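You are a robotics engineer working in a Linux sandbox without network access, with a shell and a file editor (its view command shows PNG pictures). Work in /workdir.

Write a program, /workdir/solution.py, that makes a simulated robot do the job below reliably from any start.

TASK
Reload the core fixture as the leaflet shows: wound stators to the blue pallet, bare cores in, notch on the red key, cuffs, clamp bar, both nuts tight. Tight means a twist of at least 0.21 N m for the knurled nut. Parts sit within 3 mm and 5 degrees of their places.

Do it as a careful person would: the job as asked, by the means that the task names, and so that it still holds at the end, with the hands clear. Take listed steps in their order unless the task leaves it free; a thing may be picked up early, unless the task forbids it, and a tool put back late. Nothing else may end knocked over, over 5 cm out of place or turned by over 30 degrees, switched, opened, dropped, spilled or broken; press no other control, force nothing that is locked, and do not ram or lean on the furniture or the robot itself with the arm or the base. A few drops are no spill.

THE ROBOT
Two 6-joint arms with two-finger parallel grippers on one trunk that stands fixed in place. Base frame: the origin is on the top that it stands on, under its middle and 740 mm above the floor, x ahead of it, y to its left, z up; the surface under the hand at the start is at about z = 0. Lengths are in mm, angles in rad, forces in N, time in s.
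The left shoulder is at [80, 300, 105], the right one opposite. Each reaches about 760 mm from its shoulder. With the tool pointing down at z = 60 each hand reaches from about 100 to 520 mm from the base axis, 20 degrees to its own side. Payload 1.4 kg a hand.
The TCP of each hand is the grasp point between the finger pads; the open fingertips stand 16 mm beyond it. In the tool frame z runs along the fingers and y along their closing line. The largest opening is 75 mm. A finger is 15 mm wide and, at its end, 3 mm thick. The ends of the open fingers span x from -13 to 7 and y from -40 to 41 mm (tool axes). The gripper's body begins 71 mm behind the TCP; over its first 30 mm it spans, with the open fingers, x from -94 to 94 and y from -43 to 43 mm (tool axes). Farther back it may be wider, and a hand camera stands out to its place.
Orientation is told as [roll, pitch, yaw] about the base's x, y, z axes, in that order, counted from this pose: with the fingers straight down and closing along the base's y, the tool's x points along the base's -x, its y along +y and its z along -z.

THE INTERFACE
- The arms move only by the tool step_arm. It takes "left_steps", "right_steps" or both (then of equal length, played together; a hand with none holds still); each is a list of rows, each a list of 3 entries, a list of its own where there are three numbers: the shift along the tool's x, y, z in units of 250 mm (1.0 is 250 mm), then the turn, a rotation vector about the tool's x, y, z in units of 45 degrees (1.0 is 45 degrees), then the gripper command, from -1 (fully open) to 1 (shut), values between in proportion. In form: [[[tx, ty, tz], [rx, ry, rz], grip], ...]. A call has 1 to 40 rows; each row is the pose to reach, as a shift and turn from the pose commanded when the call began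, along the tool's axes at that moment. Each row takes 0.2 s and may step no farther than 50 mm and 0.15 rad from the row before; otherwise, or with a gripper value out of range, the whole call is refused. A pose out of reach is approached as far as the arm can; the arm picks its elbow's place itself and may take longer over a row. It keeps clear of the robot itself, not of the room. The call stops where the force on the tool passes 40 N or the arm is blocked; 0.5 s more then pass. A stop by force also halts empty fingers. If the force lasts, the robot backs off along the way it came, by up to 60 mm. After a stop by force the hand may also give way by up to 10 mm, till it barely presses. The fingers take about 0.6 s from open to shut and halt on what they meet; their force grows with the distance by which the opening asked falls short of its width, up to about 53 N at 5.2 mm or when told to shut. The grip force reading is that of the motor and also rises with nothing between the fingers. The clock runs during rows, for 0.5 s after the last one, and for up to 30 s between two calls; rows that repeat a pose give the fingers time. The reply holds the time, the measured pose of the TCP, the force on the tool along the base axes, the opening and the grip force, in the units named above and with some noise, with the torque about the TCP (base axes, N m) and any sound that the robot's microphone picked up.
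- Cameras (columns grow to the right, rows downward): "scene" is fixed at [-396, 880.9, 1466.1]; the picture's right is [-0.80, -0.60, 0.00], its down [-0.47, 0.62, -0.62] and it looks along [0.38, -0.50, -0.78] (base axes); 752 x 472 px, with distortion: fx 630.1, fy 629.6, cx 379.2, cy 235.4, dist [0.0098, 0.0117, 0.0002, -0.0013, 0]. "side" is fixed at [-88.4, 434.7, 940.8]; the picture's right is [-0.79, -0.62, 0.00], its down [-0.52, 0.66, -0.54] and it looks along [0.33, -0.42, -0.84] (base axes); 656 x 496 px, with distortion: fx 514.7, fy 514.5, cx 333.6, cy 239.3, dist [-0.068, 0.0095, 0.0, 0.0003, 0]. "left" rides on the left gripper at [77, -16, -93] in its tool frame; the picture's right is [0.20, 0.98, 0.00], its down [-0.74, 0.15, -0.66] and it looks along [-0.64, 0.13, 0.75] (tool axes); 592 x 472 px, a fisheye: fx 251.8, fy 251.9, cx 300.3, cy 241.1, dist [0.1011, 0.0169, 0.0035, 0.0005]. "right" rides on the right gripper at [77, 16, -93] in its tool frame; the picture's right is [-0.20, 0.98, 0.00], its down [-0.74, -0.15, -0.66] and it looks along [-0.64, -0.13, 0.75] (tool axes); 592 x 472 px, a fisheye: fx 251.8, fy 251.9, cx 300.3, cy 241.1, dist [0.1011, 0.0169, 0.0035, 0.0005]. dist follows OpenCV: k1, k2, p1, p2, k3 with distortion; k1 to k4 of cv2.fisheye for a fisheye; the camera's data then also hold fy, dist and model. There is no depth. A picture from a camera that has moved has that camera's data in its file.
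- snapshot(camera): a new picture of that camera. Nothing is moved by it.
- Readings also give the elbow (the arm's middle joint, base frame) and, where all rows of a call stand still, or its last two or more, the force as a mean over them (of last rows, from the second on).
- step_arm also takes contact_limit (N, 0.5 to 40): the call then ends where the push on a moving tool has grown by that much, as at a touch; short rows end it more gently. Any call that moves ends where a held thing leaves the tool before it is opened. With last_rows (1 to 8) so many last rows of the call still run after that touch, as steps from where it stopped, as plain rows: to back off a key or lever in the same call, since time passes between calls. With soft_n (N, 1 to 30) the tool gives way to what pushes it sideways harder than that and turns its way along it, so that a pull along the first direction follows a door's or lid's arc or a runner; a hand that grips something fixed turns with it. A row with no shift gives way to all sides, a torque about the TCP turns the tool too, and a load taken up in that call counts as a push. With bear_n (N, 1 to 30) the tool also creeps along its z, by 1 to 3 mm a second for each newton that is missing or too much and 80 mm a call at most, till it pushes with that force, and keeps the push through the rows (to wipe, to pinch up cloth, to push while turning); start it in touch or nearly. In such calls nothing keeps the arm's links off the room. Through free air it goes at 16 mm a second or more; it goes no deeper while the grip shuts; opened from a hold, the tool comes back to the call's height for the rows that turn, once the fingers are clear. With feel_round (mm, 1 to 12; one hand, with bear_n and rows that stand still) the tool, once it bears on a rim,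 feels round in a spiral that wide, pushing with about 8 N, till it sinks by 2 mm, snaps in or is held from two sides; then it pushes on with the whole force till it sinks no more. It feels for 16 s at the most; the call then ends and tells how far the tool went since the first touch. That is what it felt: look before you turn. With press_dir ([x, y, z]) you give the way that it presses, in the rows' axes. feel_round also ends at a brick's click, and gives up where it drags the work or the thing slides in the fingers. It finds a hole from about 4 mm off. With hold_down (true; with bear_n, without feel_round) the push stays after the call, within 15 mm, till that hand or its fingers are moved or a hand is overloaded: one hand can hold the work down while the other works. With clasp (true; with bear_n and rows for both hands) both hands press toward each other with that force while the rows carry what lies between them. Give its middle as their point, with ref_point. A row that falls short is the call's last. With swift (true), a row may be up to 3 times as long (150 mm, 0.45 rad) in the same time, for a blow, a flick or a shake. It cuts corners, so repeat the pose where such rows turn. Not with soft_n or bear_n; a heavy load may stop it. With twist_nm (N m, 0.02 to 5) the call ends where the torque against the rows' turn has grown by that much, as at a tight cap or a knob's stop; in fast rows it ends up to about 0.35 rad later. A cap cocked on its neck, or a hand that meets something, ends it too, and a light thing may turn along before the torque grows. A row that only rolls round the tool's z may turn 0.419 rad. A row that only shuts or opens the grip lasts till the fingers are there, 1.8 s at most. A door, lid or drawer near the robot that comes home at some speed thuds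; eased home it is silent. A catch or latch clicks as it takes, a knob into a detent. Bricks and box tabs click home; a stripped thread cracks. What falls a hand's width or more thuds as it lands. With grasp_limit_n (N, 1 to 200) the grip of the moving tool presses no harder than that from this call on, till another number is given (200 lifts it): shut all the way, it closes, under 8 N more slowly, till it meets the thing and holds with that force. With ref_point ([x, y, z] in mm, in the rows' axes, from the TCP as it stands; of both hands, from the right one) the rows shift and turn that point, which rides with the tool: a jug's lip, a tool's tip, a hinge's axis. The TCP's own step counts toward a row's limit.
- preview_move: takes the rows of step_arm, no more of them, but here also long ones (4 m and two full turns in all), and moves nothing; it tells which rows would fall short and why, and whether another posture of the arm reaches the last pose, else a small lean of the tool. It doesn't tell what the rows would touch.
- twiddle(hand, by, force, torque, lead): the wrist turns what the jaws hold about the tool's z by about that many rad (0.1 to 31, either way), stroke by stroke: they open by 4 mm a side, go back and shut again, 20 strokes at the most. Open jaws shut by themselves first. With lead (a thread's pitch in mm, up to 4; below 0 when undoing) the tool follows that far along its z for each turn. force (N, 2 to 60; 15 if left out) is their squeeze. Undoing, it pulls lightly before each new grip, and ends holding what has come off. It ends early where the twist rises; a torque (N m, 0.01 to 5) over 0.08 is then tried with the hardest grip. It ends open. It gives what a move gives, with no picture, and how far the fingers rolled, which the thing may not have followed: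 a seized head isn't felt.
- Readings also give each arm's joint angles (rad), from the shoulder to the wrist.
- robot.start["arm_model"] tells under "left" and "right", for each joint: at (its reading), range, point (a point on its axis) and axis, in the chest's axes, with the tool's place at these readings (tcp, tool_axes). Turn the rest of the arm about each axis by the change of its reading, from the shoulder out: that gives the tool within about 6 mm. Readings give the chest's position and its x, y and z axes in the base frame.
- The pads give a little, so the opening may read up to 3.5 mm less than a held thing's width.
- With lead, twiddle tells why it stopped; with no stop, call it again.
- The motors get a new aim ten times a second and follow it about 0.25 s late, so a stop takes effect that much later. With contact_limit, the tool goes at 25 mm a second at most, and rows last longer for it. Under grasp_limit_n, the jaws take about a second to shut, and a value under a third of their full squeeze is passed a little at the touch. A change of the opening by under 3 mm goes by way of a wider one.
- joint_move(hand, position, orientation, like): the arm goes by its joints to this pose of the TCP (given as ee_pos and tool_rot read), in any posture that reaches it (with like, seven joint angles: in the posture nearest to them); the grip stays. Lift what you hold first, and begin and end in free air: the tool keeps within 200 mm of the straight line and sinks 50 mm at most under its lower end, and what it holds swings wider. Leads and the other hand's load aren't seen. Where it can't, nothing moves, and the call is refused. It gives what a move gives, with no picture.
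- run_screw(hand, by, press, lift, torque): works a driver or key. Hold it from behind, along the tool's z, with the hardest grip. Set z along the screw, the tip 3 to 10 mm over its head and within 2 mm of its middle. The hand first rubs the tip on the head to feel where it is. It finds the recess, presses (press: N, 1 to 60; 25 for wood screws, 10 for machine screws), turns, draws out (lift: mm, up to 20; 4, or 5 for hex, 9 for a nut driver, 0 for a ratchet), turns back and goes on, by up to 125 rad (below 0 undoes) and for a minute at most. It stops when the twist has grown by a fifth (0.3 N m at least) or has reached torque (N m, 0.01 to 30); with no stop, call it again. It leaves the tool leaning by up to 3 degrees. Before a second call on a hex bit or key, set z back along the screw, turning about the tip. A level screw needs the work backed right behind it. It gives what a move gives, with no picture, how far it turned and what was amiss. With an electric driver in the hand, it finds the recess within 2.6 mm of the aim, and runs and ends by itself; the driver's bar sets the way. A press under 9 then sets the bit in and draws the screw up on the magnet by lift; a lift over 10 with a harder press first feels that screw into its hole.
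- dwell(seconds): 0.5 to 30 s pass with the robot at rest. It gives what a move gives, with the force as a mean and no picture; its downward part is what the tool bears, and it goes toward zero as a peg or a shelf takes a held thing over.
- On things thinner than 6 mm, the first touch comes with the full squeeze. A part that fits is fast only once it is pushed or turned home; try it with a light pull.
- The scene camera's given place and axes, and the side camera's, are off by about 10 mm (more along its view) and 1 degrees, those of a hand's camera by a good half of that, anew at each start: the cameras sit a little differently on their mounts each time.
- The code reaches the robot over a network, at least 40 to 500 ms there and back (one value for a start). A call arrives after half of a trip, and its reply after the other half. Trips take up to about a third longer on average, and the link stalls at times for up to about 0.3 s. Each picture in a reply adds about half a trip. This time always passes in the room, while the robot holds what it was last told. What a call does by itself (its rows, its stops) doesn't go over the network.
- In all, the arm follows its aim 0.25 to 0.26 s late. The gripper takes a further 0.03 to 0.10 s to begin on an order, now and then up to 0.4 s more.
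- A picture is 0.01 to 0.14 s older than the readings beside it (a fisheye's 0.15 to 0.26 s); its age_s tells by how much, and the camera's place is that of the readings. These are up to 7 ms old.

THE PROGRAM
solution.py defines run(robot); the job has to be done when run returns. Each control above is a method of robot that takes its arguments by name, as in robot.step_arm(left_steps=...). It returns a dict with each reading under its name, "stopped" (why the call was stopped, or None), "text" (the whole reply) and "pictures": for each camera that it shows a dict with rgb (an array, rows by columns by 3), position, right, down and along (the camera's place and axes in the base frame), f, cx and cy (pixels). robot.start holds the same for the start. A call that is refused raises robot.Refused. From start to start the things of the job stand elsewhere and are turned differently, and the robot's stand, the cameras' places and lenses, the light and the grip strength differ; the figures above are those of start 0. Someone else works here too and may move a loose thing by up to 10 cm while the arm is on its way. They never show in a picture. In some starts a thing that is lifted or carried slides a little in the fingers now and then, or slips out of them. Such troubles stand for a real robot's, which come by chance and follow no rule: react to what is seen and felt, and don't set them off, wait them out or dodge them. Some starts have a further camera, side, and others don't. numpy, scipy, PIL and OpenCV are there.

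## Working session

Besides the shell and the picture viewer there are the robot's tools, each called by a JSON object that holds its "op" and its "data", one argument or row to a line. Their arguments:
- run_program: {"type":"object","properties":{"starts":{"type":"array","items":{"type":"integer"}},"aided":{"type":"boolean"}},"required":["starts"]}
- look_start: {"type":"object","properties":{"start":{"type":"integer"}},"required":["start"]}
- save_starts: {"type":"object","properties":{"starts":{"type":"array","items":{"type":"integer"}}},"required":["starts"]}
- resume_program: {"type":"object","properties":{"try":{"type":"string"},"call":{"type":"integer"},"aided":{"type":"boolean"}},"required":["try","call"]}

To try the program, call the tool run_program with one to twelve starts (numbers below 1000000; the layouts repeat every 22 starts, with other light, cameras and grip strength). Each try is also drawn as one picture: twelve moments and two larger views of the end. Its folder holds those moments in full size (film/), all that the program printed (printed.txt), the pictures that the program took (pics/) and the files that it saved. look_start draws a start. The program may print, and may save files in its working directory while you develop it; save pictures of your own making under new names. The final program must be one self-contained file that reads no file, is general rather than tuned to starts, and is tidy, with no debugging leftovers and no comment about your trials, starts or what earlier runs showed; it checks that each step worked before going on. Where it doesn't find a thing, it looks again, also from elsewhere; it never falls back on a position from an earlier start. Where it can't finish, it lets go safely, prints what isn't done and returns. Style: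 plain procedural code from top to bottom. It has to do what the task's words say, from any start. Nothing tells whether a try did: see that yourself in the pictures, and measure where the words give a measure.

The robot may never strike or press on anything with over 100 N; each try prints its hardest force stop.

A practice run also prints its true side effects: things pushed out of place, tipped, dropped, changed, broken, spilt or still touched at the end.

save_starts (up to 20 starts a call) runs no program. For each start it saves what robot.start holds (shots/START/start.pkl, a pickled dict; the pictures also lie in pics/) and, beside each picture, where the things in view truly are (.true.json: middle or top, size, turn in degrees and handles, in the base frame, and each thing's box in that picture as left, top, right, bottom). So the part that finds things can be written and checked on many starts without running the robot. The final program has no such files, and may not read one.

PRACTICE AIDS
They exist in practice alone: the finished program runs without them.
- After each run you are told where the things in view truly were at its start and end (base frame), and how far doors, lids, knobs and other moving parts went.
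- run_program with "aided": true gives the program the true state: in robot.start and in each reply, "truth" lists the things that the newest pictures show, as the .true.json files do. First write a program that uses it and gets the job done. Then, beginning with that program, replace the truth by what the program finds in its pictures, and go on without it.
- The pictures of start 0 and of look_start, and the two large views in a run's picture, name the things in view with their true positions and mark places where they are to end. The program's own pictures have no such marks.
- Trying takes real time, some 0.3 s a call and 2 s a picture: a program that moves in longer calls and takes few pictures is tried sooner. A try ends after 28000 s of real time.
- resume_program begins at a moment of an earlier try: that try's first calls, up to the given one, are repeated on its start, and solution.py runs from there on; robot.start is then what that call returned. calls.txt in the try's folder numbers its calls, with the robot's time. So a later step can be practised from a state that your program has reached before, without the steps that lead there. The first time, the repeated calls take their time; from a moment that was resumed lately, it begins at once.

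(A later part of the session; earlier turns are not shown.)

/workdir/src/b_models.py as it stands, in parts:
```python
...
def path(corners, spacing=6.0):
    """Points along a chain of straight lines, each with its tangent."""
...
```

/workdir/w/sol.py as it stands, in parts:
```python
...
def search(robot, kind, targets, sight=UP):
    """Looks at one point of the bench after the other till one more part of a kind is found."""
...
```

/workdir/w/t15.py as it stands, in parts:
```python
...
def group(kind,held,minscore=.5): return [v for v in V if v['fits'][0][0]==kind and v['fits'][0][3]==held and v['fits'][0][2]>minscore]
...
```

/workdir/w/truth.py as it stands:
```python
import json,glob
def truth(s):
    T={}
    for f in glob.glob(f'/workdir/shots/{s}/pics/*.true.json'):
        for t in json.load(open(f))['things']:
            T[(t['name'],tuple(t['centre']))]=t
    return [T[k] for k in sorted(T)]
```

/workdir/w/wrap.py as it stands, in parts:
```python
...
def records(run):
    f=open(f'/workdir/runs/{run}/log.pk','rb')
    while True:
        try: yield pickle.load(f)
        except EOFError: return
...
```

```bash
cd /workdir/w; cat t57.py; echo ------; cat t58.py; echo -----; cat odd.sh tr.sh; echo ----; cat t14.py; echo ----; cat fake.py; ls ../runs; df -h /workdir | tail -1
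```

```text
from dev import *
C=pickle.load(open('cases.pkl','rb')); R=[]
def f(p,v,h,d,mode,w=25,off=8):
    L,cl=polar_levels(v,p,np.arange(14.5,26,0.5),h); g=L@[-1,2,-1]
    a,b=g[:,d:-d]-g[:,:-2*d],g[:,d:-d]-g[:,2*d:]
    x={'min':np.minimum(a,b),'mix':np.minimum(a,b)*.5+(a+b)/4,'a':a}[mode]*cl[:,d:-d]
    x=cv2.dilate(x,np.ones((1,3))) if w<0 else x
    return median_filter(x,(abs(w),1),mode='wrap').max()
BOT={('236',66),('235',128),('235',89),('236',97),('235',108),('240',85),('235',118),('222',111)}
V=[(23.5,4,'a',25),(23.5,4,'min',25),(23.5,4,'mix',25),(23.5,3,'min',25),(23.5,5,'min',25),(24.5,4,'min',25),(25.5,4,'min',25),(24.5,4,'min',-25),(24.5,4,'min',-31),(24.5,4,'mix',-31)]
for c in C:
    if c['kind']=='stator' and c['score']>0.35 and not c['held'] and norm((np.array(c['truth']['centre'])-c['pose'][0])[:2])<22:
        v=caseview(c); p=c['pose']; s=unit(v['pose'][0]-p[0])@p[1][:,2]
        if abs(s)<0.5: continue
        if s<0: p=(p[0],p[1]*[1,-1,-1])
        R.append([c['truth']['tilt']>170 or (c['run'][-3:],c['n']) in BOT]+[f(p,v,*a) for a in V])
R=np.array(R,float); np.set_printoptions(precision=2)
for k,a in enumerate(V): print(a,'bottom',np.sort(R[R[:,0]==1,k+1])[-4:],'top',np.sort(R[R[:,0]==0,k+1])[:8],np.median(R[R[:,0]==0,k+1]).round(2))
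------
from dev import *
import wrap
run=sys.argv[1]; n=int(sys.argv[2]); wrap.restore(sol,run,n)
for a in arms.values(): a['part']=None
for p in loose_parts('stator')+[loose_parts(k)[0] for k in ('core','cuff','nut')]:
    k=p['kind']; old=p['pose']
    for name,pose in (('asis',old),('flip',resting(k,(old[0]*[1,1,0],turn(0,np.pi)))),('side',resting(k,(old[0]*[1,1,0],turn(1,np.pi/2))))):
        p['pose']=pose; o=[]; t0=time.time()
        for step in range(4):
            r=plan_part(p,free_seats(k)[0])
            if r['cost']>COST_LIMIT: o.append('FAIL %.0f'%r['cost']); break
            o.append('%s c%.0f th%.1f->%s'%(r['hand'][0],r['cost'],np.arccos(-r['hold'][1][2,2]),'seat' if r['seat'] else '%s t%.0f'%(r['goal'][0].round()[:2],np.degrees(tilt_of(r['goal'])))))
            if r['seat']: break
            g=r['goal']; p['pose']=resting(k,(g[0]*[1,1,0],turn(2,heading_of(g)))) if tilt_of(g)<.5 else g
        print(k,old[0].round(),name,' | '.join(o),'%.1fs'%(time.time()-t0))
    p['pose']=old
-----
#!/bin/bash
# unusual events of a run
for d in /workdir/runs/$1*; do echo "== $(basename $d) $(tail -1 $d/trace.txt)"; grep -E "STOPPED|FAILED|NOT SEATED|SEARCH|MAKE_ROOM|SPARE|False|REFUSED|Error|discover|leads" $d/trace.txt | sed 's/; the commanded pose is now the measured one//; s/step_arm stopped in //' | cut -c1-${2:-150}; done
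#!/bin/bash
# trace lines of run $1 between calls $2 and $3
awk -v a=$2 -v b=$3 '{n=substr($1,2)+0} n>=a && n<=b' /workdir/runs/$1/trace.txt | sed 's/; the commanded pose is now the measured one//; s/  */ /g' | cut -c1-${4:-190}
----
from dev import *
N=[int(a) for a in sys.argv[2:]]; V=runviews(sys.argv[1],N)
mont([shot(V[n],3,90,o,gain=1.3) for o in (False,True) for n in N],len(N),'a.png')
----
from dev import *
import wrap, os
class Fake:
    class Refused(Exception): pass
    def __init__(s):
        s.p={h:(np.array([398.,295*SIDE[h],118]),TOOL_DOWN.copy()) for h in HANDS}; s.w={h:75. for h in HANDS}; s.start=s.r(); s.rows=0
    def r(s):
        d=dict(stopped=None,text='',pictures={},clock=0)
        for h in HANDS:
            q=chain_angles(h,s.p[h])-(friction(h,chain_angles(h,s.p[h]))*arms[h]['way']+sag(h,chain_angles(h,s.p[h])) if arms and belief else 0); p=chain(h,q)[0]
            d.update({h+'_ee_pos':p[0].tolist(),h+'_tool_rot':Rotation.from_matrix(p[1]@TOOL_DOWN).as_euler('xyz').tolist(),h+'_gripper_width':s.w[h],h+'_contact_force':[0,0,0],h+'_wrist_torque':[0,0,.6 if getattr(s,'shuts',0)>8 else .07],h+'_grasp_force':0})
        return d
    def step_arm(s,**k):
        for h in HANDS:
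            R=k.get(h+'_steps')
            if not R: continue
            assert len(R)<=40; last=(np.zeros(3),np.eye(3)); s.rows+=len(R)
            for t,r,g in R:
                n=(np.array(t)*250,from_vector(np.array(r)*np.pi/4)); assert norm(n[0]-last[0])<50 and norm(to_vector(n[1]@last[1].T))<.15 and abs(g)<=1; last=n
            s.shuts=getattr(s,'shuts',0)+(g==1 and s.w[h]>40) if 'plan' in s.L.__dict__ and s.L.plan['part']['kind']=='nut' and s.w[h]<50 else 0
            s.p[h]=compose(s.p[h],last); s.w[h]=max((1-g)*37.5,SHAPES[s.L.plan['part']['kind']]['width']-1.5 if 'plan' in s.L.__dict__ and g==1 else 0)
        return s.r()
    def joint_move(s,hand,position,orientation): s.p[hand]=(np.array(position),Rotation.from_euler('xyz',orientation).as_matrix()@TOOL_DOWN); return s.r()
    def twiddle(s,**k): return dict(s.r(),text='twist rose',stopped='twist')
    def snapshot(s,camera): return dict(stopped=None,text='',pictures={camera:PIC})
PIC=[d for d in pickle.load(open('/workdir/runs/007_start112/log.pkl','rb')) if d['kind']=='snap' and d['h']=='right'][2]['pictures']['right']
def fmap(views):
    b,w=pickle.load(open(f'/workdir/w/map{sys.argv[1]}.pkl','rb')); belief.update(b); world.update(w); [p.update(faulty=False) for p in world['parts']]; return True
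def floc(view,*a,**k): aim_view(view); view['fit']=(0,0,0); return 0
sol.fit_part=lambda kind,pose,*a,**k:(pose,.9); sol.headed=lambda k,p,*a:p; sol.levelled=lambda k,p,s,*a:(p,s); sol.quality=lambda *a:.9; sol.map_bench=fmap; sol.localise=floc; sol.track_part=lambda kind,pose,*a,**k:(pose,.9)
_sn=sol.start_nut; sol.start_nut=lambda *a:_sn(*a) or True
os.makedirs('/tmp/fk',exist_ok=True); os.chdir('/tmp/fk')
if __name__=='__main__':
    F=Fake()
    def work(L): F.L=L; sol.run(L)
    wrap.guarded(F,sol,work); print(F.rows,'rows')
003_start0
004_start15
005_start0
005_start1
005_start12
006_start0
006_start2
006_start3
006_start4
007_start112
007_start115
007_start117
007_start118
007_start124
007_start125
007_start126
007_start129
008_start0
008_start22
009_start0
009_start22
010_start0
010_start22
011_start0
011_start21
012_start0
012_start21
013_start0
013_start1
013_start22
014_start0
015_start100
015_start101
015_start110
015_start131
015_start134
016_start110
017_start220
017_start221
017_start222
017_start223
017_start224
017_start225
017_start226
017_start227
017_start228
017_start229
018_start0
019_start0
019_start1
020_start230
020_start231
020_start232
020_start233
020_start234
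020_start235
020_start236
020_start237
020_start238
020_start239
020_start240
020_start241
/dev/vda        252G  6.5G   75G   8% /
```

```bash
cd /workdir/w; for d in ../runs/017* ../runs/020*; do if grep -q -i -E "leaves|left the|slipped|no longer|came off|held thing" $d/trace.txt; then echo "== $d"; grep -B3 -A7 -i -E "leaves|left the|slipped|no longer|came off|held thing" $d/trace.txt | sed 's/; the commanded pose is now the measured one//; s/  */ /g' | cut -c1-170; fi; done | head -130
```

```text
== ../runs/017_start222
[72] plan stator [167.1 148.5 31.7] t20 y-116 right c-0 seat ('stator', 3) th0.1 
[75] shut at [ 0.2 -0.8 -2.5]
[76] width 55.4
[78] STOPPED step_arm stopped in row 13 (right hand): the held thing left the tool
[78] step_arm stopped in row 13 (right hand): the held thing left the tool
[78] BRING FAILED
[80] SEARCH_NEAR
[83] discover stator ['[353.2 49.3 24.3] t0 y106 s0.54']
[83] plan stator [353.2 49.3 24.3] t0 y106 right c7 seat ('stator', 2) th0.1 
[85] find True s0.63 d [ 0.7 -2. -0.5] r [-0. -0. -0.] t0 loc[181. 124. 1.] T[364 47 25] y-159 t180
[85] plan stator [353.9 47.3 23.8] t0 y106 right c2 seat ('stator', 2) th0.1 
[89] shut at [-0.5 -0.7 -3.5]
--
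[379] plan nut [ 112. -203.3 9.3] t0 y-159 right c1 seat ('nut', 0) th0.0 
[382] shut at [ 0.8 -0.6 0.4]
[383] width 26.1
[384] STOPPED step_arm stopped in row 7 (right hand): the held thing left the tool
[384] step_arm stopped in row 7 (right hand): the held thing left the tool
[386] PICK FAILED
[386] plan nut [ 112. -203.3 9.3] t0 y-159 right c19 seat ('nut', 0) th0.0 
[389] find True s0.75 d [ 1.2 1.3 -0. ] r [-0. 0. -0.] t0 loc[203. 107. 0.] T[ 126 -204 9] y78 t0
[389] plan nut [ 113.3 -202. 9.3] t0 y-159 right c12 seat ('nut', 0) th0.0 
[391] shut at [-2.7 0.8 -0.3]
[392] width 27.2
[395] hold s0.65 d [-3.2 -0.4 0.3] r [-0. 0.2 -0. ] loc[232. 152. 1.] now [-0.5 -0.8 28.5] r[ 0 1 70]
== ../runs/017_start224
[342] plan nut [ 126. -218.1 9.4] t0 y4 right c2 seat ('nut', 0) th0.0 
[345] shut at [-0.1 1.3 0.6]
[346] width 26.8
[347] STOPPED step_arm stopped in row 7 (right hand): the held thing left the tool
[347] step_arm stopped in row 7 (right hand): the held thing left the tool
[349] PICK FAILED
[349] plan nut [ 126. -218.1 9.4] t0 y4 right c17 seat ('nut', 0) th0.0 
[352] find True s0.77 d [ 3.3 0.9 -0.1] r [-0. 0. -0.] t0 loc[224. 150. 0.] T[ 142 -219 9] y119 t0
[352] plan nut [ 129.3 -217.2 9.3] t0 y4 right c15 seat ('nut', 0) th0.0 
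[359] shut at [-2.7 3.1 0.7]
[360] width 27.0
[363] hold s0.59 d [-2.7 0. 1.7] r [ 0. 0.3 -0. ] loc[239. 161. 1.] now [-2.2 -1.2 27.4] r[ 0 1 70]
== ../runs/020_start232
[146] plan core [460.9 157.9 12.1] t0 y102 left c2 seat ('core', 2) th0.0 
[152] shut at [-0.3 -1.9 -1.9]
[153] width 55.2
[154] STOPPED step_arm stopped in row 7 (left hand): the held thing left the tool
[154] step_arm stopped in row 7 (left hand): the held thing left the tool
[156] PICK FAILED
[156] plan core [460.9 157.9 12.1] t0 y102 left c7 seat ('core', 2) th0.0 
[159] find True s0.51 d [0.8 1. 0.4] r [ 0. 0. -0.7] t0 loc[0. 0. 0.] T[473 153 13] y10 t0
[159] plan core [461.6 158.9 12.5] t0 y101 left c2 seat ('core', 2) th0.0 
[163] shut at [-1.2 -0.3 -2.1]
[164] width 55.7
[167] hold s0.55 d [-0.9 0.1 -2.2] r [-0.2 -0.6 0.3] loc[296. 186. 1.] now [-3.4 0.5 28.1] r[0 1 0]
== ../runs/020_start233
[42] plan stator [316.8 -40.3 31.6] t22 y-179 right c0 seat ('stator', 3) th0.2 
[45] shut at [-0. 0.5 -0.5]
[46] width 55.3
[47] STOPPED step_arm stopped in row 8 (right hand): the held thing left the tool
[47] step_arm stopped in row 8 (right hand): the held thing left the tool
[49] PICK FAILED
[49] plan stator [150.9 3.9 25.4] t0 y144 right c5 seat ('stator', 0) th0.2 
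[52] find True s0.72 d [-0.9 -0.1 -0.9] r [-0.1 -0.1 -0. ] t0 loc[254. 179. 2.] T[148 4 25] y25 t0
[52] plan stator [149.9 3.8 24.5] t0 y144 right c-0 seat ('stator', 0) th0.2 
[54] shut at [-1.7 -0.5 -0.1]
[55] width 55.5
[58] hold s0.63 d [-1.8 0.1 -0.5] r [-0.2 -0.2 0. ] loc[652. 453. 1.] now [-3. -0.2 29.8] r[1 1 0]
== ../runs/020_start236
[56] plan stator [155.3 -71.4 31.9] t24 y-137 right c0 seat ('stator', 3) th0.0 
[58] shut at [-1.8 -0.3 -0.3]
[59] width 55.8
[61] STOPPED step_arm stopped in row 11 (right hand): the held thing left the tool
[61] step_arm stopped in row 11 (right hand): the held thing left the tool
[61] BRING FAILED
[63] SEARCH_NEAR
[66] discover stator ['[ 187.4 -130.2 27.5] t76 y-67 s0.74']
[66] plan stator [330.9 106.4 25.3] t0 y46 right c5 seat ('stator', 0) th0.2 
[68] find True s0.64 d [ 0.5 0.2 -0.6] r [ 0. -0. 0.] t0 loc[239. 186. 4.] T[330 95 25] y93 t0
[68] plan stator [331.4 106.6 24.7] t0 y46 right c1 seat ('stator', 0) th0.2 
[71] shut at [ 0.7 -0. -1.3]
== ../runs/020_start237
[86] plan stator [242.9 243. 32.2] t14 y9 left c2 seat ('stator', 3) th0.4 
[89] shut at [ 0. -1.1 -0.1]
[90] width 55.2
[91] STOPPED step_arm stopped in row 7 (left hand): the held thing left the tool
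[91] step_arm stopped in row 7 (left hand): the held thing left the tool
[93] PICK FAILED
[93] plan stator [242.9 243. 32.2] t14 y9 left c8 seat ('stator', 3) th0.4 
[96] find False s0.08 d [0. 0. 0.] r [0. 0. 0.] t14 loc[114. 83. 3.] T[230 335 29] y-30 t180
[96] SEARCH_NEAR
[96] discover stator []
[98] discover stator ['[225.6 339.3 24.7] t0 y163 s0.59']
[98] plan stator [225.6 339.3 24.7] t0 y163 left c10 seat ('stator', 3) th0.4 
```

```bash
cd /workdir/w; cat > t60.py <<'E'
import re,glob
for d in sorted(glob.glob('/workdir/runs/017*')+glob.glob('/workdir/runs/020*')):
    L=open(d+'/trace.txt').read().split('\n'); plan=None; k=0
    for i,l in enumerate(L):
        if ' plan ' in l: plan=l
        if ' width ' in l and 'plan' not in l:
            k+=1; nxt=' '.join(L[i+1:i+3]); t=int(re.search(r' t(\d+) y',plan).group(1)); slip='left the tool' in nxt
            if (t>6) or slip: print(d[-12:],'pick#%d'%k,re.sub(' +',' ',plan)[:90],L[i-1].split(']',1)[1],l.split(']')[1],'SLIP' if slip else re.sub(' +',' ',L[i+1])[:70])
E
python t60.py
```

```text
017_start220 pick#2 [56] plan stator [ 333.5 -255.8 29.5] t13 y40 right c-2 seat ('stator', 1) th0.0    shut at [-0.8 -0.3  0.1]   width 55.3 [62] hold s0.58 d [-1.5 -0.1 1.1] r [-0.4 -0.1 0. ] loc[246. 155. 1.] 
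017_start221 pick#2 [58] plan stator [ 367.4 -378.2 30.5] t10 y-14 right c-0 seat ('stator', 0) th0.1    shut at [-0.4 -0.1 -0.8]   width 55.2 [64] hold s0.62 d [-1.1 0. -1. ] r [-0.1 2.3 0. ] loc[600. 437. 1.] no
017_start222 pick#3 [72] plan stator [167.1 148.5 31.7] t20 y-116 right c-0 seat ('stator', 3) th0.1    shut at [ 0.2 -0.8 -2.5]   width 55.4 SLIP
017_start222 pick#5 [117] plan stator [368.9 -5.3 27.1] t90 y175 right c24 seat None th1.1 [ 360. -500. 27.9]    shut at [1.1 0.3 0. ]   width 55.5 [122] SET_DOWN
017_start222 pick#12 [248] plan cuff [392.7 89.3 10.9] t20 y33 left c3 seat ('cuff', 3) th0.2    shut at [-5.4  0.6 -4.4]   width 50.8 [259] hold s0.71 d [-7.2 0.3 -2.6] r [ 0.4 -0.4 0.1] loc[155. 119. 2.]
017_start222 pick#17 [379] plan nut [ 112. -203.3 9.3] t0 y-159 right c1 seat ('nut', 0) th0.0    shut at [ 0.8 -0.6  0.4]   width 26.1 SLIP
017_start223 pick#2 [56] plan stator [ 408.5 -289. 32.1] t20 y95 right c-1 seat ('stator', 1) th0.0    shut at [-1.1  2.  -1.7]   width 55.4 [63] hold s0.69 d [-0. -0.3 -2. ] r [-0.2 3. -0. ] loc[212. 132. 1.] n
017_start224 pick#1 [42] plan stator [295.6 -93.9 29.8] t17 y-17 right c0 seat ('stator', 3) th0.1    shut at [-0.8  0.7  0.4]   width 55.4 [48] hold s0.69 d [ 0.5 0.2 -0.1] r [-0.8 0.2 0.1] loc[300. 216. 1.] n
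017_start224 pick#16 [342] plan nut [ 126. -218.1 9.4] t0 y4 right c2 seat ('nut', 0) th0.0    shut at [-0.1  1.3  0.6]   width 26.8 SLIP
017_start225 pick#2 [56] plan stator [314. 56.1 33.7] t53 y-116 right c2 seat ('stator', 2) th0.2    shut at [-0.6  1.   1. ]   width 55.3 [66] hold s0.58 d [-2.4 -0.2 0.2] r [ 0.1 -0.7 0. ] loc[197. 90. 2.] n
017_start226 pick#2 [56] plan stator [297.6 -19.5 38.3] t9 y43 right c-1 seat ('stator', 2) th0.0    shut at [0.1 1.7 0.4]   width 55.3 [62] hold s0.70 d [0.2 0.1 1.7] r [ 0.3 1.3 -0. ] loc[480. 322. 1.] no
017_start226 pick#4 [84] plan stator [ 313.3 -110.5 28.4] t16 y27 right c0 seat ('stator', 0) th0.1    shut at [-0.9  1.8  0.3]   width 55.6 [90] hold s0.66 d [-1.7 -0.3 -0.2] r [-0.5 -2.2 0. ] loc[104. 60. 1.] 
017_start228 pick#4 [96] plan stator [312.9 166.1 33.4] t36 y-128 right c0 seat ('stator', 0) th0.2    shut at [-4.7 -0.1 -4.1]   width 55.6 [107] hold s0.72 d [-3. 0.2 -5. ] r [ 0. -1.5 0. ] loc[109. 52. 0.] no
017_start228 pick#16 [386] plan nut [ 111.2 -112.5 11.8] t50 y-15 right c12 seat None th0.8 [ 110. -110. 9.] t0   shut at [-1.5 -0.3  1.1]   width 26.7 [391] SET_DOWN
017_start228 pick#17 [401] plan nut [ 106.1 -109. 9.5] t7 y110 left c-4 seat ('nut', 1) th0.0    shut at [-0.6  1.  -1.4]   width 26.4 [407] hold s0.52 d [-2.6 0.2 2. ] r [-0.1 4.6 -0.1] loc[113. 93. 0.] n
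017_start229 pick#1 [42] plan stator [309.8 287.1 34.4] t18 y-141 left c-0 seat ('stator', 3) th0.2    shut at [-2.1 -0.1 -0.7]   width 55.2 [48] hold s0.56 d [-1.5 0.1 -0.8] r [ 0. 1.7 -0. ] loc[427. 231. 2.] n
017_start229 pick#4 [85] plan stator [132.7 -3.6 29.9] t16 y173 right c1 seat ('stator', 0) th0.1    shut at [-2.  -0.2 -0. ]   width 55.2 [91] hold s0.60 d [-0. 0.1 0.3] r [-0. -0.7 -0. ] loc[121. 53. 0.] now
020_start230 pick#1 [42] plan stator [ 336.1 -275.3 32.5] t19 y-175 right c-2 seat ('stator', 3) th0.0    shut at [-0.5 -1.8 -0.6]   width 55.5 [48] hold s0.68 d [-0.8 -0.3 0.3] r [-0.2 0.7 0. ] loc[307. 197. 1.] n
020_start230 pick#2 [60] plan stator [308. -76.4 28.5] t15 y10 right c0 seat ('stator', 1) th0.1    shut at [-0.5  0.1 -0.5]   width 55.0 [66] hold s0.63 d [ 0.1 -0.1 -0.7] r [-0.4 -1. 0. ] loc[210. 121. 1.] 
020_start230 pick#3 [74] plan stator [ 383.3 -458.3 31.8] t12 y-7 right c-0 seat ('stator', 0) th0.2    shut at [-0.4 -0.4 -0. ]   width 55.2 [80] hold s0.66 d [-1. -0.4 1.4] r [-0.1 -1.6 0. ] loc[212. 133. 0.] n
020_start232 pick#1 [42] plan stator [ 305.2 -169.7 30.3] t14 y-24 right c-0 seat ('stator', 3) th0.1    shut at [-0.9  0.2 -0.8]   width 55.4 [48] hold s0.64 d [-1.3 -0.2 -1.3] r [-0. 0.6 0. ] loc[289. 204. 2.] n
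020_start232 pick#2 [56] plan stator [297.7 3.1 31.7] t16 y-9 right c-0 seat ('stator', 0) th0.2    shut at [-0.9 -0.4 -0.9]   width 55.6 [62] hold s0.62 d [-1.1 -0. -0.4] r [-0.1 2.1 0. ] loc[648. 451. 1.] n
020_start232 pick#4 [84] plan stator [236.1 124.1 34.7] t22 y91 right c2 seat ('stator', 2) th0.5    shut at [-0.9 -0.8  5. ]   width 55.5 [95] hold s0.73 d [-0.5 0.1 5.9] r [-0. -1. 0.] loc[481. 278. 3.] now 
020_start232 pick#8 [146] plan core [460.9 157.9 12.1] t0 y102 left c2 seat ('core', 2) th0.0    shut at [-0.3 -1.9 -1.9]   width 55.2 SLIP
020_start233 pick#1 [42] plan stator [316.8 -40.3 31.6] t22 y-179 right c0 seat ('stator', 3) th0.2    shut at [-0.   0.5 -0.5]   width 55.3 SLIP
020_start233 pick#3 [66] plan stator [ 310.9 -218.6 30.3] t14 y-147 right c0 seat ('stator', 3) th0.1    shut at [-0.5  0.4 -0.4]   width 55.3 [72] hold s0.79 d [-0.7 -0.1 -0.9] r [-0.5 0.8 0. ] loc[246. 169. 1.] 
020_start233 pick#16 [528] plan core [ 237.4 -391.7 28.3] t15 y-15 right c5 seat ('core', 1) th0.0    shut at [-2.8  1.6  1. ]   width 59.2 [538] STOPPED step_arm stopped in row 1 (right hand): the force on the
020_start234 pick#1 [44] plan stator [ 285.9 -363.7 37.7] t8 y36 right c-3 seat ('stator', 3) th0.2    shut at [-0.1 -1.4  0.3]   width 55.2 [51] hold s0.71 d [ 0.1 -0.2 0.2] r [-0.1 -1.9 0. ] loc[250. 173. 2.] 
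020_start234 pick#3 [73] plan stator [ 315.6 -139. 31.8] t24 y137 right c1 seat ('stator', 2) th0.0    shut at [-1.7 -0.5 -1.8]   width 55.4 [81] hold s0.64 d [-0. -0.1 -2.6] r [0.2 1.3 0. ] loc[173. 109. 1.] no
020_start234 pick#4 [89] plan stator [ 494.9 -482. 33.2] t28 y-147 right c1 seat ('stator', 0) th0.2    shut at [0.2 1.4 1.6]   width 55.4 [95] hold s0.64 d [ 0.7 -0.1 2.2] r [-0. -0.2 0. ] loc[92. 42. 1.] now
020_start235 pick#1 [42] plan stator [312.7 -80.8 32.1] t23 y129 right c-1 seat ('stator', 1) th0.1    shut at [-1.6  1.6 -0.9]   width 55.2 [48] hold s0.53 d [-1.2 -0.7 -1.2] r [0.4 3.3 0. ] loc[449. 221. 2.] n
020_start235 pick#2 [56] plan stator [ 370.4 -262. 33.7] t31 y-77 right c1 seat ('stator', 0) th0.2    shut at [-2.2 -0.7 -0.1]   width 55.4 [63] hold s0.61 d [-0.2 -0.4 -0.9] r [0.3 3.2 0.1] loc[271. 152. 2.] n
020_start236 pick#2 [56] plan stator [155.3 -71.4 31.9] t24 y-137 right c0 seat ('stator', 3) th0.0    shut at [-1.8 -0.3 -0.3]   width 55.8 SLIP
020_start236 pick#5 [109] plan stator [ 187.4 -130.8 28.9] t104 y-65 right c28 seat None th1.1 [ 300. -390. 29   shut at [-0.3  2.2 -0.1]   width 55.8 [113] SET_DOWN
020_start237 pick#3 [70] plan stator [306.1 17.2 31.3] t19 y-15 right c-2 seat ('stator', 1) th0.2    shut at [-0.5 -0.   2.7]   width 55.4 [77] hold s0.65 d [ 0.4 -0.5 3.3] r [ 1.1 0.7 -0.2] loc[644. 427. 7.] 
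020_start237 pick#4 [86] plan stator [242.9 243. 32.2] t14 y9 left c2 seat ('stator', 3) th0.4    shut at [ 0.  -1.1 -0.1]   width 55.2 SLIP
020_start238 pick#4 [94] plan stator [ 189.8 -234.2 31. ] t30 y-90 right c2 seat ('stator', 3) th0.2    shut at [-0.9 -1.5  0.3]   width 55.4 [101] hold s0.72 d [ 4.7 0. -0.1] r [ 2. 15.1 0.5] loc[195. 100. 0.] n
020_start239 pick#2 [50] plan stator [294.8 124.6 29.3] t16 y6 left c-0 seat ('stator', 3) th0.1    shut at [-0.9 -0.6 -0.8]   width 55.4 [56] hold s0.69 d [ 1.5 -0.2 -1.4] r [-0. 0.7 -0. ] loc[346. 208. 1.] 
020_start239 pick#3 [67] plan stator [283.8 -49.7 29. ] t18 y5 right c1 seat ('stator', 1) th0.2    shut at [ 1.3  0.5 -0.9]   width 55.7 [73] hold s0.71 d [ 3.2 0.6 -1.2] r [-0.4 -2.8 0.1] loc[244. 150. 1.] 
020_start240 pick#4 [90] plan stator [310.7 81.2 27.5] t90 y-135 left c23 seat None th0.7 [120. -40. 29.7] t17   shut at [-1.  -1.7 -1.1]   width 55.3 [95] SET_DOWN
```

```bash
cd /workdir/w; cat raw.py; for a in "017_start222 76 79" "020_start236 59 62" "020_start237 90 92" "020_start233 46 48" "020_start232 153 155" "017_start224 346 348"; do echo "== $a"; python raw.py $a | cut -c1-260; done
```

```text
import wrap,sys,numpy as np,sol
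from sol import *
run=sys.argv[1]; N=range(int(sys.argv[2]),int(sys.argv[3])+1)
np.set_printoptions(precision=2)
for r in wrap.records(run):
    if r[0]=='call' and r[1] in N:
        k,d=r[3],r[4]
        if r[2]=='snapshot': print(r[1],'snap'); continue
        h=k.get('hand') or [x for x in HANDS if x+'_steps' in k][0]
        t=[l for l in d['text'].split('\n') if len(sys.argv)>4 or 'reach' in l or 'stop' in l or 'short' in l or 'heard' in l or 'sound' in l]
        print(r[1],r[2],h,'rows',len(k.get(h+'_steps',[])),d[h+'_ee_pos'],'F',d[h+'_contact_force'],'w',d[h+'_gripper_width'],'q',np.array(d[h+'_joint angles'])[[0,1,3,4,5,6]],' | '.join(t)[:420])
    if r[0]=='cmd' and r[1] in N: print('     aim',chain(r[2],r[4][-1])[0][0].round(1),'lag',((r[4][-1]-r[5])*1000).round().astype(int),r[-1])
== 017_start222 76 79
76 step_arm right rows 4 [160.4, 160.2, 54.3] F [0.6, 2.2, 0.8] w 55.4 q [ 1.54  0.71  1.21  1.14  1.82 -1.65] 
     aim [160.2 161.3  54.5] lag [ 0 -1  0 -5 -1  1] True
77 step_arm right rows 8 [161.0, 158.9, 87.8] F [0.7, -1.4, -5.5] w 55.4 q [ 1.53  0.71  1.08  1.29  1.82 -1.65] 
     aim [161.7 162.6 112.7] lag [  4 -31 -37  19  17   1] True
78 step_arm right rows 32 [322.4, -49.7, 154.8] F [-3.4, -2.4, -1.0] w 0.0 q [ 0.95  0.32  1.36  1.33  1.76 -0.94] stopped in row 13 (right hand): the held thing left the tool; the commanded pose is now the measured one
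     aim [ 241.2 -317.7   79. ] lag [-1103  -637   892  -272  -155  1335] False
79 step_arm right rows 4 [322.6, -48.2, 154.6] F [-2.5, -4.1, -1.6] w 70.2 q [ 0.95  0.33  1.36  1.33  1.76 -0.96] 
     aim [322.4 -49.7 154.8] lag [-4 -2  1  0  0 20] True
== 020_start236 59 62
59 step_arm right rows 4 [154.3, -96.0, 42.0] F [-1.0, 0.4, 4.0] w 55.8 q [ 1.24 -0.24  2.37  0.74  1.83  0.48] 
     aim [154.2 -98.1  36.5] lag [ -7   9  15 -16  -8  -9] True
60 step_arm right rows 8 [151.8, -96.0, 79.4] F [0.5, -0.7, -6.0] w 55.8 q [ 1.24 -0.27  2.24  0.92  1.82  0.49] 
     aim [154.9 -87.4  92.8] lag [  2 -20 -33   1   5   6] True
61 step_arm right rows 11 [244.7, -228.6, 101.8] F [0.4, 0.2, -1.9] w 0.0 q [ 0.47 -0.06  1.99  1.28  1.6  -0.38] stopped in row 11 (right hand): the held thing left the tool; the commanded pose is now the measured one
     aim [ 239.8 -227.7   80.6] lag [  5  15  74 -70 -16 -15] False
62 step_arm right rows 4 [243.6, -229.5, 102.3] F [-0.2, -0.1, -1.7] w 70.1 q [ 0.47 -0.06  1.99  1.29  1.6  -0.38] 
     aim [ 244.7 -228.6  101.8] lag [ 2  0  0 -6  0  0] True
== 020_start237 90 92
90 step_arm left rows 4 [248.5, 242.5, 48.6] F [2.0, -0.6, 0.0] w 55.2 q [ 0.22 -0.29  2.36  1.08  1.74  1.79] 
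     aim [249.1 242.6  50.4] lag [  1 -10   0   1   2   2] True
91 step_arm left rows 7 [247.7, 242.7, 93.2] F [-0.1, 0.2, -0.2] w 0.0 q [ 0.22 -0.34  2.21  1.26  1.74  1.79] stopped in row 7 (left hand): the held thing left the tool; the commanded pose is now the measured one
     aim [250.  242.4  97.9] lag [  4  -7 -13   5   6   0] False
92 step_arm left rows 4 [247.7, 242.8, 93.2] F [0.3, 0.4, -0.2] w 70.2 q [ 0.22 -0.34  2.21  1.26  1.74  1.79] 
     aim [247.7 242.7  93.2] lag [1 0 0 0 0 1] True
== 020_start233 46 48
46 step_arm right rows 4 [314.7, -36.4, 48.8] F [-0.5, 0.9, 0.5] w 55.3 q [0.85 0.46 1.55 1.03 1.75 0.26] 
     aim [316.6 -35.5  48.7] lag [-1  0  0 -8  2 -3] True
47 step_arm right rows 8 [314.4, -30.6, 95.7] F [-0.4, 0.6, 1.6] w 0.0 q [0.87 0.43 1.41 1.18 1.76 0.27] stopped in row 8 (right hand): the held thing left the tool; the commanded pose is now the measured one
     aim [313.4 -30.3 105.1] lag [  7 -18 -11  14  12   7] False
48 step_arm right rows 4 [314.6, -30.8, 95.7] F [-0.1, 0.1, 0.6] w 70.1 q [0.87 0.43 1.41 1.18 1.76 0.27] 
     aim [314.4 -30.6  95.7] lag [ 1 -2  3 -2  1  1] True
== 020_start232 153 155
153 step_arm left rows 4 [473.6, 143.6, 26.4] F [2.1, -0.9, 0.8] w 55.2 q [0.32 0.8  1.08 1.19 1.62 0.65] 
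     aim [473.5 142.   27.8] lag [ -1  -3   0  -1 -11   1] True
154 step_arm left rows 7 [470.7, 144.1, 73.0] F [0.8, 0.2, 0.2] w 0.3 q [0.32 0.79 0.92 1.37 1.61 0.65] stopped in row 7 (left hand): the held thing left the tool; the commanded pose is now the measured one
     aim [471.  140.3  79.9] lag [  4  -8 -13   6 -12  -7] False
155 step_arm left rows 4 [470.7, 144.2, 72.9] F [0.1, 0.2, -0.3] w 70.2 q [0.32 0.79 0.92 1.37 1.61 0.65] 
     aim [470.7 144.1  73. ] lag [ 0  0 -1  1  0  0] True
== 017_start224 346 348
346 step_arm right rows 4 [139.2, -214.6, 27.6] F [0.0, 3.1, -0.5] w 26.8 q [ 0.67 -0.5   2.58  1.    1.6   0.54] 
     aim [ 138.4 -213.9   27.8] lag [ 6 -4  1  1 -1  3] True
347 step_arm right rows 7 [141.0, -214.8, 68.8] F [0.9, 0.7, 0.3] w 0.2 q [ 0.67 -0.54  2.43  1.18  1.6   0.53] stopped in row 7 (right hand): the held thing left the tool; the commanded pose is now the measured one
     aim [ 140.8 -214.1   73.2] lag [ -7  -8 -14  14 -11  -9] False
348 step_arm right rows 4 [141.3, -214.4, 68.6] F [-0.9, 1.5, 0.9] w 43.9 q [ 0.67 -0.54  2.43  1.17  1.6   0.53] 
     aim [ 141.  -214.8   68.8] lag [ 2 -2  0  2  2  3] True
```

```bash
cd /workdir/w; for d in ../runs/015* ../runs/017* ../runs/020*; do grep -H -A3 "find False" $d/trace.txt | sed 's/.*runs.//; s/trace.txt//; s/  */ /g' | cut -c1-150; done | head -70; python - <<'E'
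import wrap,glob,numpy as np,os
for d in sorted(glob.glob('/workdir/runs/017*')+glob.glob('/workdir/runs/020*')):
    P=[]
    for r in wrap.records(os.path.basename(d)):
        if r[0]=='call' and r[4].get('truth'):
            P+=[t['centre'] for t in r[4]['truth'] if 'pallet' in t['name']]
    print(d[-3:],np.ptp(P,axis=0),end='; ')
E
```

```text
015_start100/:[246] find False s0.01 d [0. 0. 0.] r [0. 0. 0.] t3 loc[71. 41. 1.]
015_start100/-[246] SEARCH_NEAR
015_start100/-[246] discover cuff ['[ 452. -264.4 8.5] t0 y-178 s0.80']
015_start100/-[246] plan cuff [ 452. -264.4 8.5] t0 y-178 right c5 seat ('cuff', 2) th0.0 
--
015_start100/:[291] find False s0.11 d [0. 0. 0.] r [0. 0. 0.] t0 loc[206. 53. 1.]
015_start100/-[291] NOT SEATED nut tight 0.11 free 0.11 [0. 0. 0.] [0. 0. 0.] tw0.0
015_start100/-[291] plan nut [238.7 6. 83. ] t0 y-118 left c0 seat ('nut', 1) th0.0 
015_start100/-[293] STOPPED step_arm stopped in row 5 (right hand): the held thing left the tool; the commanded pose is now the measured one
--
015_start100/:[299] find False s0.21 d [0. 0. 0.] r [0. 0. 0.] t0 loc[276. 152. 0.]
015_start100/-[299] SEARCH_NEAR
015_start100/-[299] discover nut []
015_start100/-[301] discover nut []
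--
015_start100/:[345] find False s0.10 d [0. 0. 0.] r [0. 0. 0.] t82 loc[288. 72. 3.]
015_start100/-[345] SEARCH_NEAR
015_start100/-[345] discover nut []
015_start100/-[347] discover nut []
--
015_start100/:[352] find False s0.02 d [0. 0. 0.] r [0. 0. 0.] t35 loc[123. 57. 3.]
015_start100/-[352] SEARCH_NEAR
015_start100/-[352] discover nut []
015_start100/-[355] discover nut ['[207.3 57.7 22.2] t29 y-78 s0.31']
--
015_start100/:[357] find False s0.09 d [0. 0. 0.] r [0. 0. 0.] t29 loc[148. 64. 3.]
015_start100/-[357] SEARCH_NEAR
015_start100/-[357] discover nut []
015_start100/-[359] discover nut []
--
015_start100/:[373] find False s0.22 d [0. 0. 0.] r [0. 0. 0.] t41 loc[124. 47. 1.]
015_start100/-[373] SEARCH_NEAR
015_start100/-[373] discover nut []
015_start100/-[375] discover nut []
--
015_start100/:[389] find False s0.20 d [0. 0. 0.] r [0. 0. 0.] t42 loc[109. 35. 1.]
015_start100/-[389] SEARCH_NEAR
015_start100/-[389] discover nut []
015_start100/-[391] discover nut []
--
015_start100/:[405] find False s0.13 d [0. 0. 0.] r [0. 0. 0.] t41 loc[114. 43. 3.]
015_start100/-[405] SEARCH_NEAR
015_start100/-[405] discover nut []
015_start100/-[407] discover nut []
--
015_start100/:[421] find False s0.19 d [0. 0. 0.] r [0. 0. 0.] t41 loc[110. 38. 2.]
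015_start100/-[421] SEARCH_NEAR
015_start100/-[421] discover nut []
015_start100/-[423] discover nut []
--
015_start100/:[437] find False s0.07 d [0. 0. 0.] r [0. 0. 0.] t43 loc[118. 51. 1.]
015_start100/-[437] SEARCH_NEAR
015_start100/-[437] discover nut []
015_start100/-[439] discover nut []
015_start101/:[771] find False s0.27 d [0. 0. 0.] r [0. 0. 0.] t51 loc[341. 68. 3.]
015_start101/-[771] SEARCH_NEAR
015_start101/-[771] discover cuff ['[ 320.3 -262.3 8.5] t0 y49 s0.36']
015_start101/-[771] plan cuff [ 249.6 -118.9 32.8] t16 y-79 right c10 seat ('cuff', 1) th0.1 
--
015_start101/:[792] find False s0.07 d [0. 0. 0.] r [0. 0. 0.] t0 loc[166. 89. 2.]
015_start101/-[792] SEARCH_NEAR
015_start101/-[792] discover cuff []
015_start101/-[794] discover cuff []
--
015_start101/:[880] find False s0.25 d [0. 0. 0.] r [0. 0. 0.] t43 loc[370. 96. 1.]
015_start101/-[880] SEARCH_NEAR
015_start101/-[880] discover cuff ['[281. 7.3 8.7] t0 y-35 s0.53']
015_start101/-[880] plan cuff [281. 7.3 8.7] t0 y-35 right c21 seat ('cuff', 2) th0.1 
015_start131/:[739] find False s0.23 d [0. 0. 0.] r [0. 0. 0.] t0 loc[227. 164. 3.]
015_start131/-[739] SEARCH_NEARTraceback (most recent call last):
  File "<stdin>", line 7, in <module>
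    return _methods._ptp(a, axis=axis, out=out, **kwargs)
           ~~~~~~~~~~~~~^^^^^^^^^^^^^^^^^^^^^^^^^^^^^^^^^
    umr_maximum(a, axis, None, out, keepdims),
    ~~~~~~~~~~~^^^^^^^^^^^^^^^^^^^^^^^^^^^^^^
ValueError: zero-size array to reduction operation maximum which has no identity
```

```bash
cd /workdir/w; for d in ../runs/017* ../runs/020*; do grep -H -B1 -A3 "find False" $d/trace.txt | sed 's/.*runs.//; s/trace.txt//; s/  */ /g' | cut -c1-150; done | head -50; python - <<'E'
import wrap,glob,numpy as np,os,json
from truth import truth
print([(t['name']) for t in truth(0)])
E
```

```text
017_start221/-[200] plan cuff [481.9 134.4 8.9] t0 y-43 left c5 seat ('cuff', 3) th0.0 
017_start221/:[202] find False s0.03 d [0. 0. 0.] r [0. 0. 0.] t0 loc[9. 7. 0.] T[525 98 9] y-38 t0
017_start221/-[202] SEARCH_NEAR
017_start221/-[202] discover cuff ['[328.6 -41.2 8.7] t0 y-148 s0.84', '[523.5 84.8 8.5] t0 y-69 s0.75']
017_start221/-[202] plan cuff [523.5 84.8 8.5] t0 y-69 left c4 seat ('cuff', 2) th0.3 
017_start222/-[99] SEATED stator s0.77 [ 0.2 -0.2 1. ] [0.1 0.7 0. ] loc[189. 125. 1.] T[ 241 -394 35] y-16 t180
017_start222/:[102] find False s0.26 d [0. 0. 0.] r [0. 0. 0.] t91 loc[375. 241. 0.] T[379 -4 28] y-173 t90
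017_start222/:[105] find False s0.17 d [0. 0. 0.] r [0. 0. 0.] t91 loc[233. 157. 0.] T[379 -4 28] y-173 t90
017_start222/-[105] plan stator [326. -3.4 27. ] t91 y-159 left c30 seat None th0.9 [120. 40. 29.7] t17 y-120
017_start222/:[108] find False s0.18 d [0. 0. 0.] r [0. 0. 0.] t91 loc[347. 195. 0.] T[379 -4 28] y-173 t90
017_start222/-[108] SEARCH_NEAR
017_start222/-[108] discover stator ['[367.6 -4.4 27.4] t87 y-88 s0.41']
017_start222/-[111] find True s0.84 d [ 1. -0.2 -0.2] r [2.9 0.3 2.3] t90 loc[215. 148. 0.] T[379 -4 28] y-173 t90
017_start223/-[160] plan core [ 44.3 119. 11.7] t0 y146 left c6 seat ('core', 2) th0.0 
017_start223/:[163] find False s0.04 d [0. 0. 0.] r [0. 0. 0.] t0 loc[159. 107. 0.] T[104 71 13] y54 t0
017_start223/-[163] SEARCH_NEAR
017_start223/-[163] discover core ['[167.6 21.7 12.6] t37 y-175 s0.43']
017_start223/-[163] plan core [167.6 21.7 12.6] t37 y-175 right c17 seat ('core', 2) th0.4 
017_start223/:[166] find False s0.04 d [0. 0. 0.] r [0. 0. 0.] t37 loc[162. 108. 2.] T[104 71 13] y54 t0
017_start223/-[166] SEARCH_NEAR
017_start223/-[166] discover core ['[96.3 72.8 12.4] t0 y144 s0.67']
017_start223/-[166] plan core [96.3 72.8 12.4] t0 y144 right c10 seat ('core', 2) th0.0 
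--
017_start223/-[233] plan cuff [ 189.5 -126.7 8.8] t0 y-133 left c8 seat ('cuff', 2) th0.1 
017_start223/:[236] find False s0.21 d [0. 0. 0.] r [0. 0. 0.] t0 loc[288. 233. 3.] T[ 245 -122 58] y-20 t0
017_start223/-[236] SEARCH_NEAR
017_start223/-[236] discover cuff ['[ 221. -236.2 15.2] t31 y23 s0.73']
017_start223/-[236] plan cuff [ 221. -236.2 15.2] t31 y23 right c27 seat ('cuff', 2) th0.9 
017_start223/:[239] find False s0.15 d [0. 0. 0.] r [0. 0. 0.] t31 loc[269. 147. 1.] T[ 245 -206 58] y-18 t0
017_start223/-[239] SEARCH_NEAR
017_start223/-[239] discover cuff ['[434.3 38.1 11. ] t22 y-2 s0.48']
017_start223/-[239] plan cuff [434.3 38.1 11. ] t22 y-2 left c8 seat ('cuff', 2) th0.5 
017_start223/:[242] find False s0.11 d [0. 0. 0.] r [0. 0. 0.] t22 loc[0. 0. 0.] T[325 55 9] y-85 t0
017_start223/-[242] SEARCH_NEAR
017_start223/-[242] discover cuff ['[319.8 58.2 9.3] t0 y-8 s0.83']
017_start223/-[242] plan cuff [319.8 58.2 9.3] t0 y-8 right c8 seat ('cuff', 2) th0.0 
017_start225/-[103] plan core [436.9 419.8 12.5] t0 y-112 left c6 seat ('core', 2) th0.0 
017_start225/:[105] find False s0.03 d [0. 0. 0.] r [0. 0. 0.] t0 loc[0. 0. 0.] T[452 376 13] y162 t0
017_start225/-[105] SEARCH_NEAR
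017_start225/-[105] discover core ['[455.8 373.3 11.1] t0 y-110 s0.69']
017_start225/-[105] plan core [135.7 181.3 12.2] t0 y-98 left c6 seat ('core', 3) th0.0 
017_start226/-[204] plan cuff [ 353.9 -175.6 8.8] t0 y53 right c5 seat ('cuff', 0) th0.0 
017_start226/:[206] find False s0.02 d [0. 0. 0.] r [0. 0. 0.] t0 loc[212. 144. 2.] T[ 405 -200 9] y-31 t0
017_start226/-[206] SEARCH_NEAR
017_start226/-[206] discover cuff ['[204.3 134.2 13.2] t4 y72 s0.52']
017_start226/-[206] plan cuff [204.3 134.2 13.2] t4 y72 right c7 seat ('cuff', 0) th0.0 
017_start226/:[208] find False s0.16 d [0. 0. 0.] r [0. 0. 0.] t4 loc[106. 87. 2.] T[245 96 58] y-159 t0
017_start226/-[208] SEARCH_NEAR
017_start226/-[208] discover cuff ['[213.6 -8.2 8.1] t58 y123 s0.30']
017_start226/-[208] plan cuff [213.6 -8.2 8.1] t58 y123 right c69 seat ('cuff', 0) th0.9 
['clamp bar', 'knurled nut', 'knurled nut', 'mandrel nut', 'nylon cuff', 'nylon cuff', 'nylon cuff', 'nylon cuff', 'small bare core', 'small bare core', 'small bare core', 'small bare core', 'small wound stator', 'small wound stator', 'small wound stator', 'small wound stator']
```

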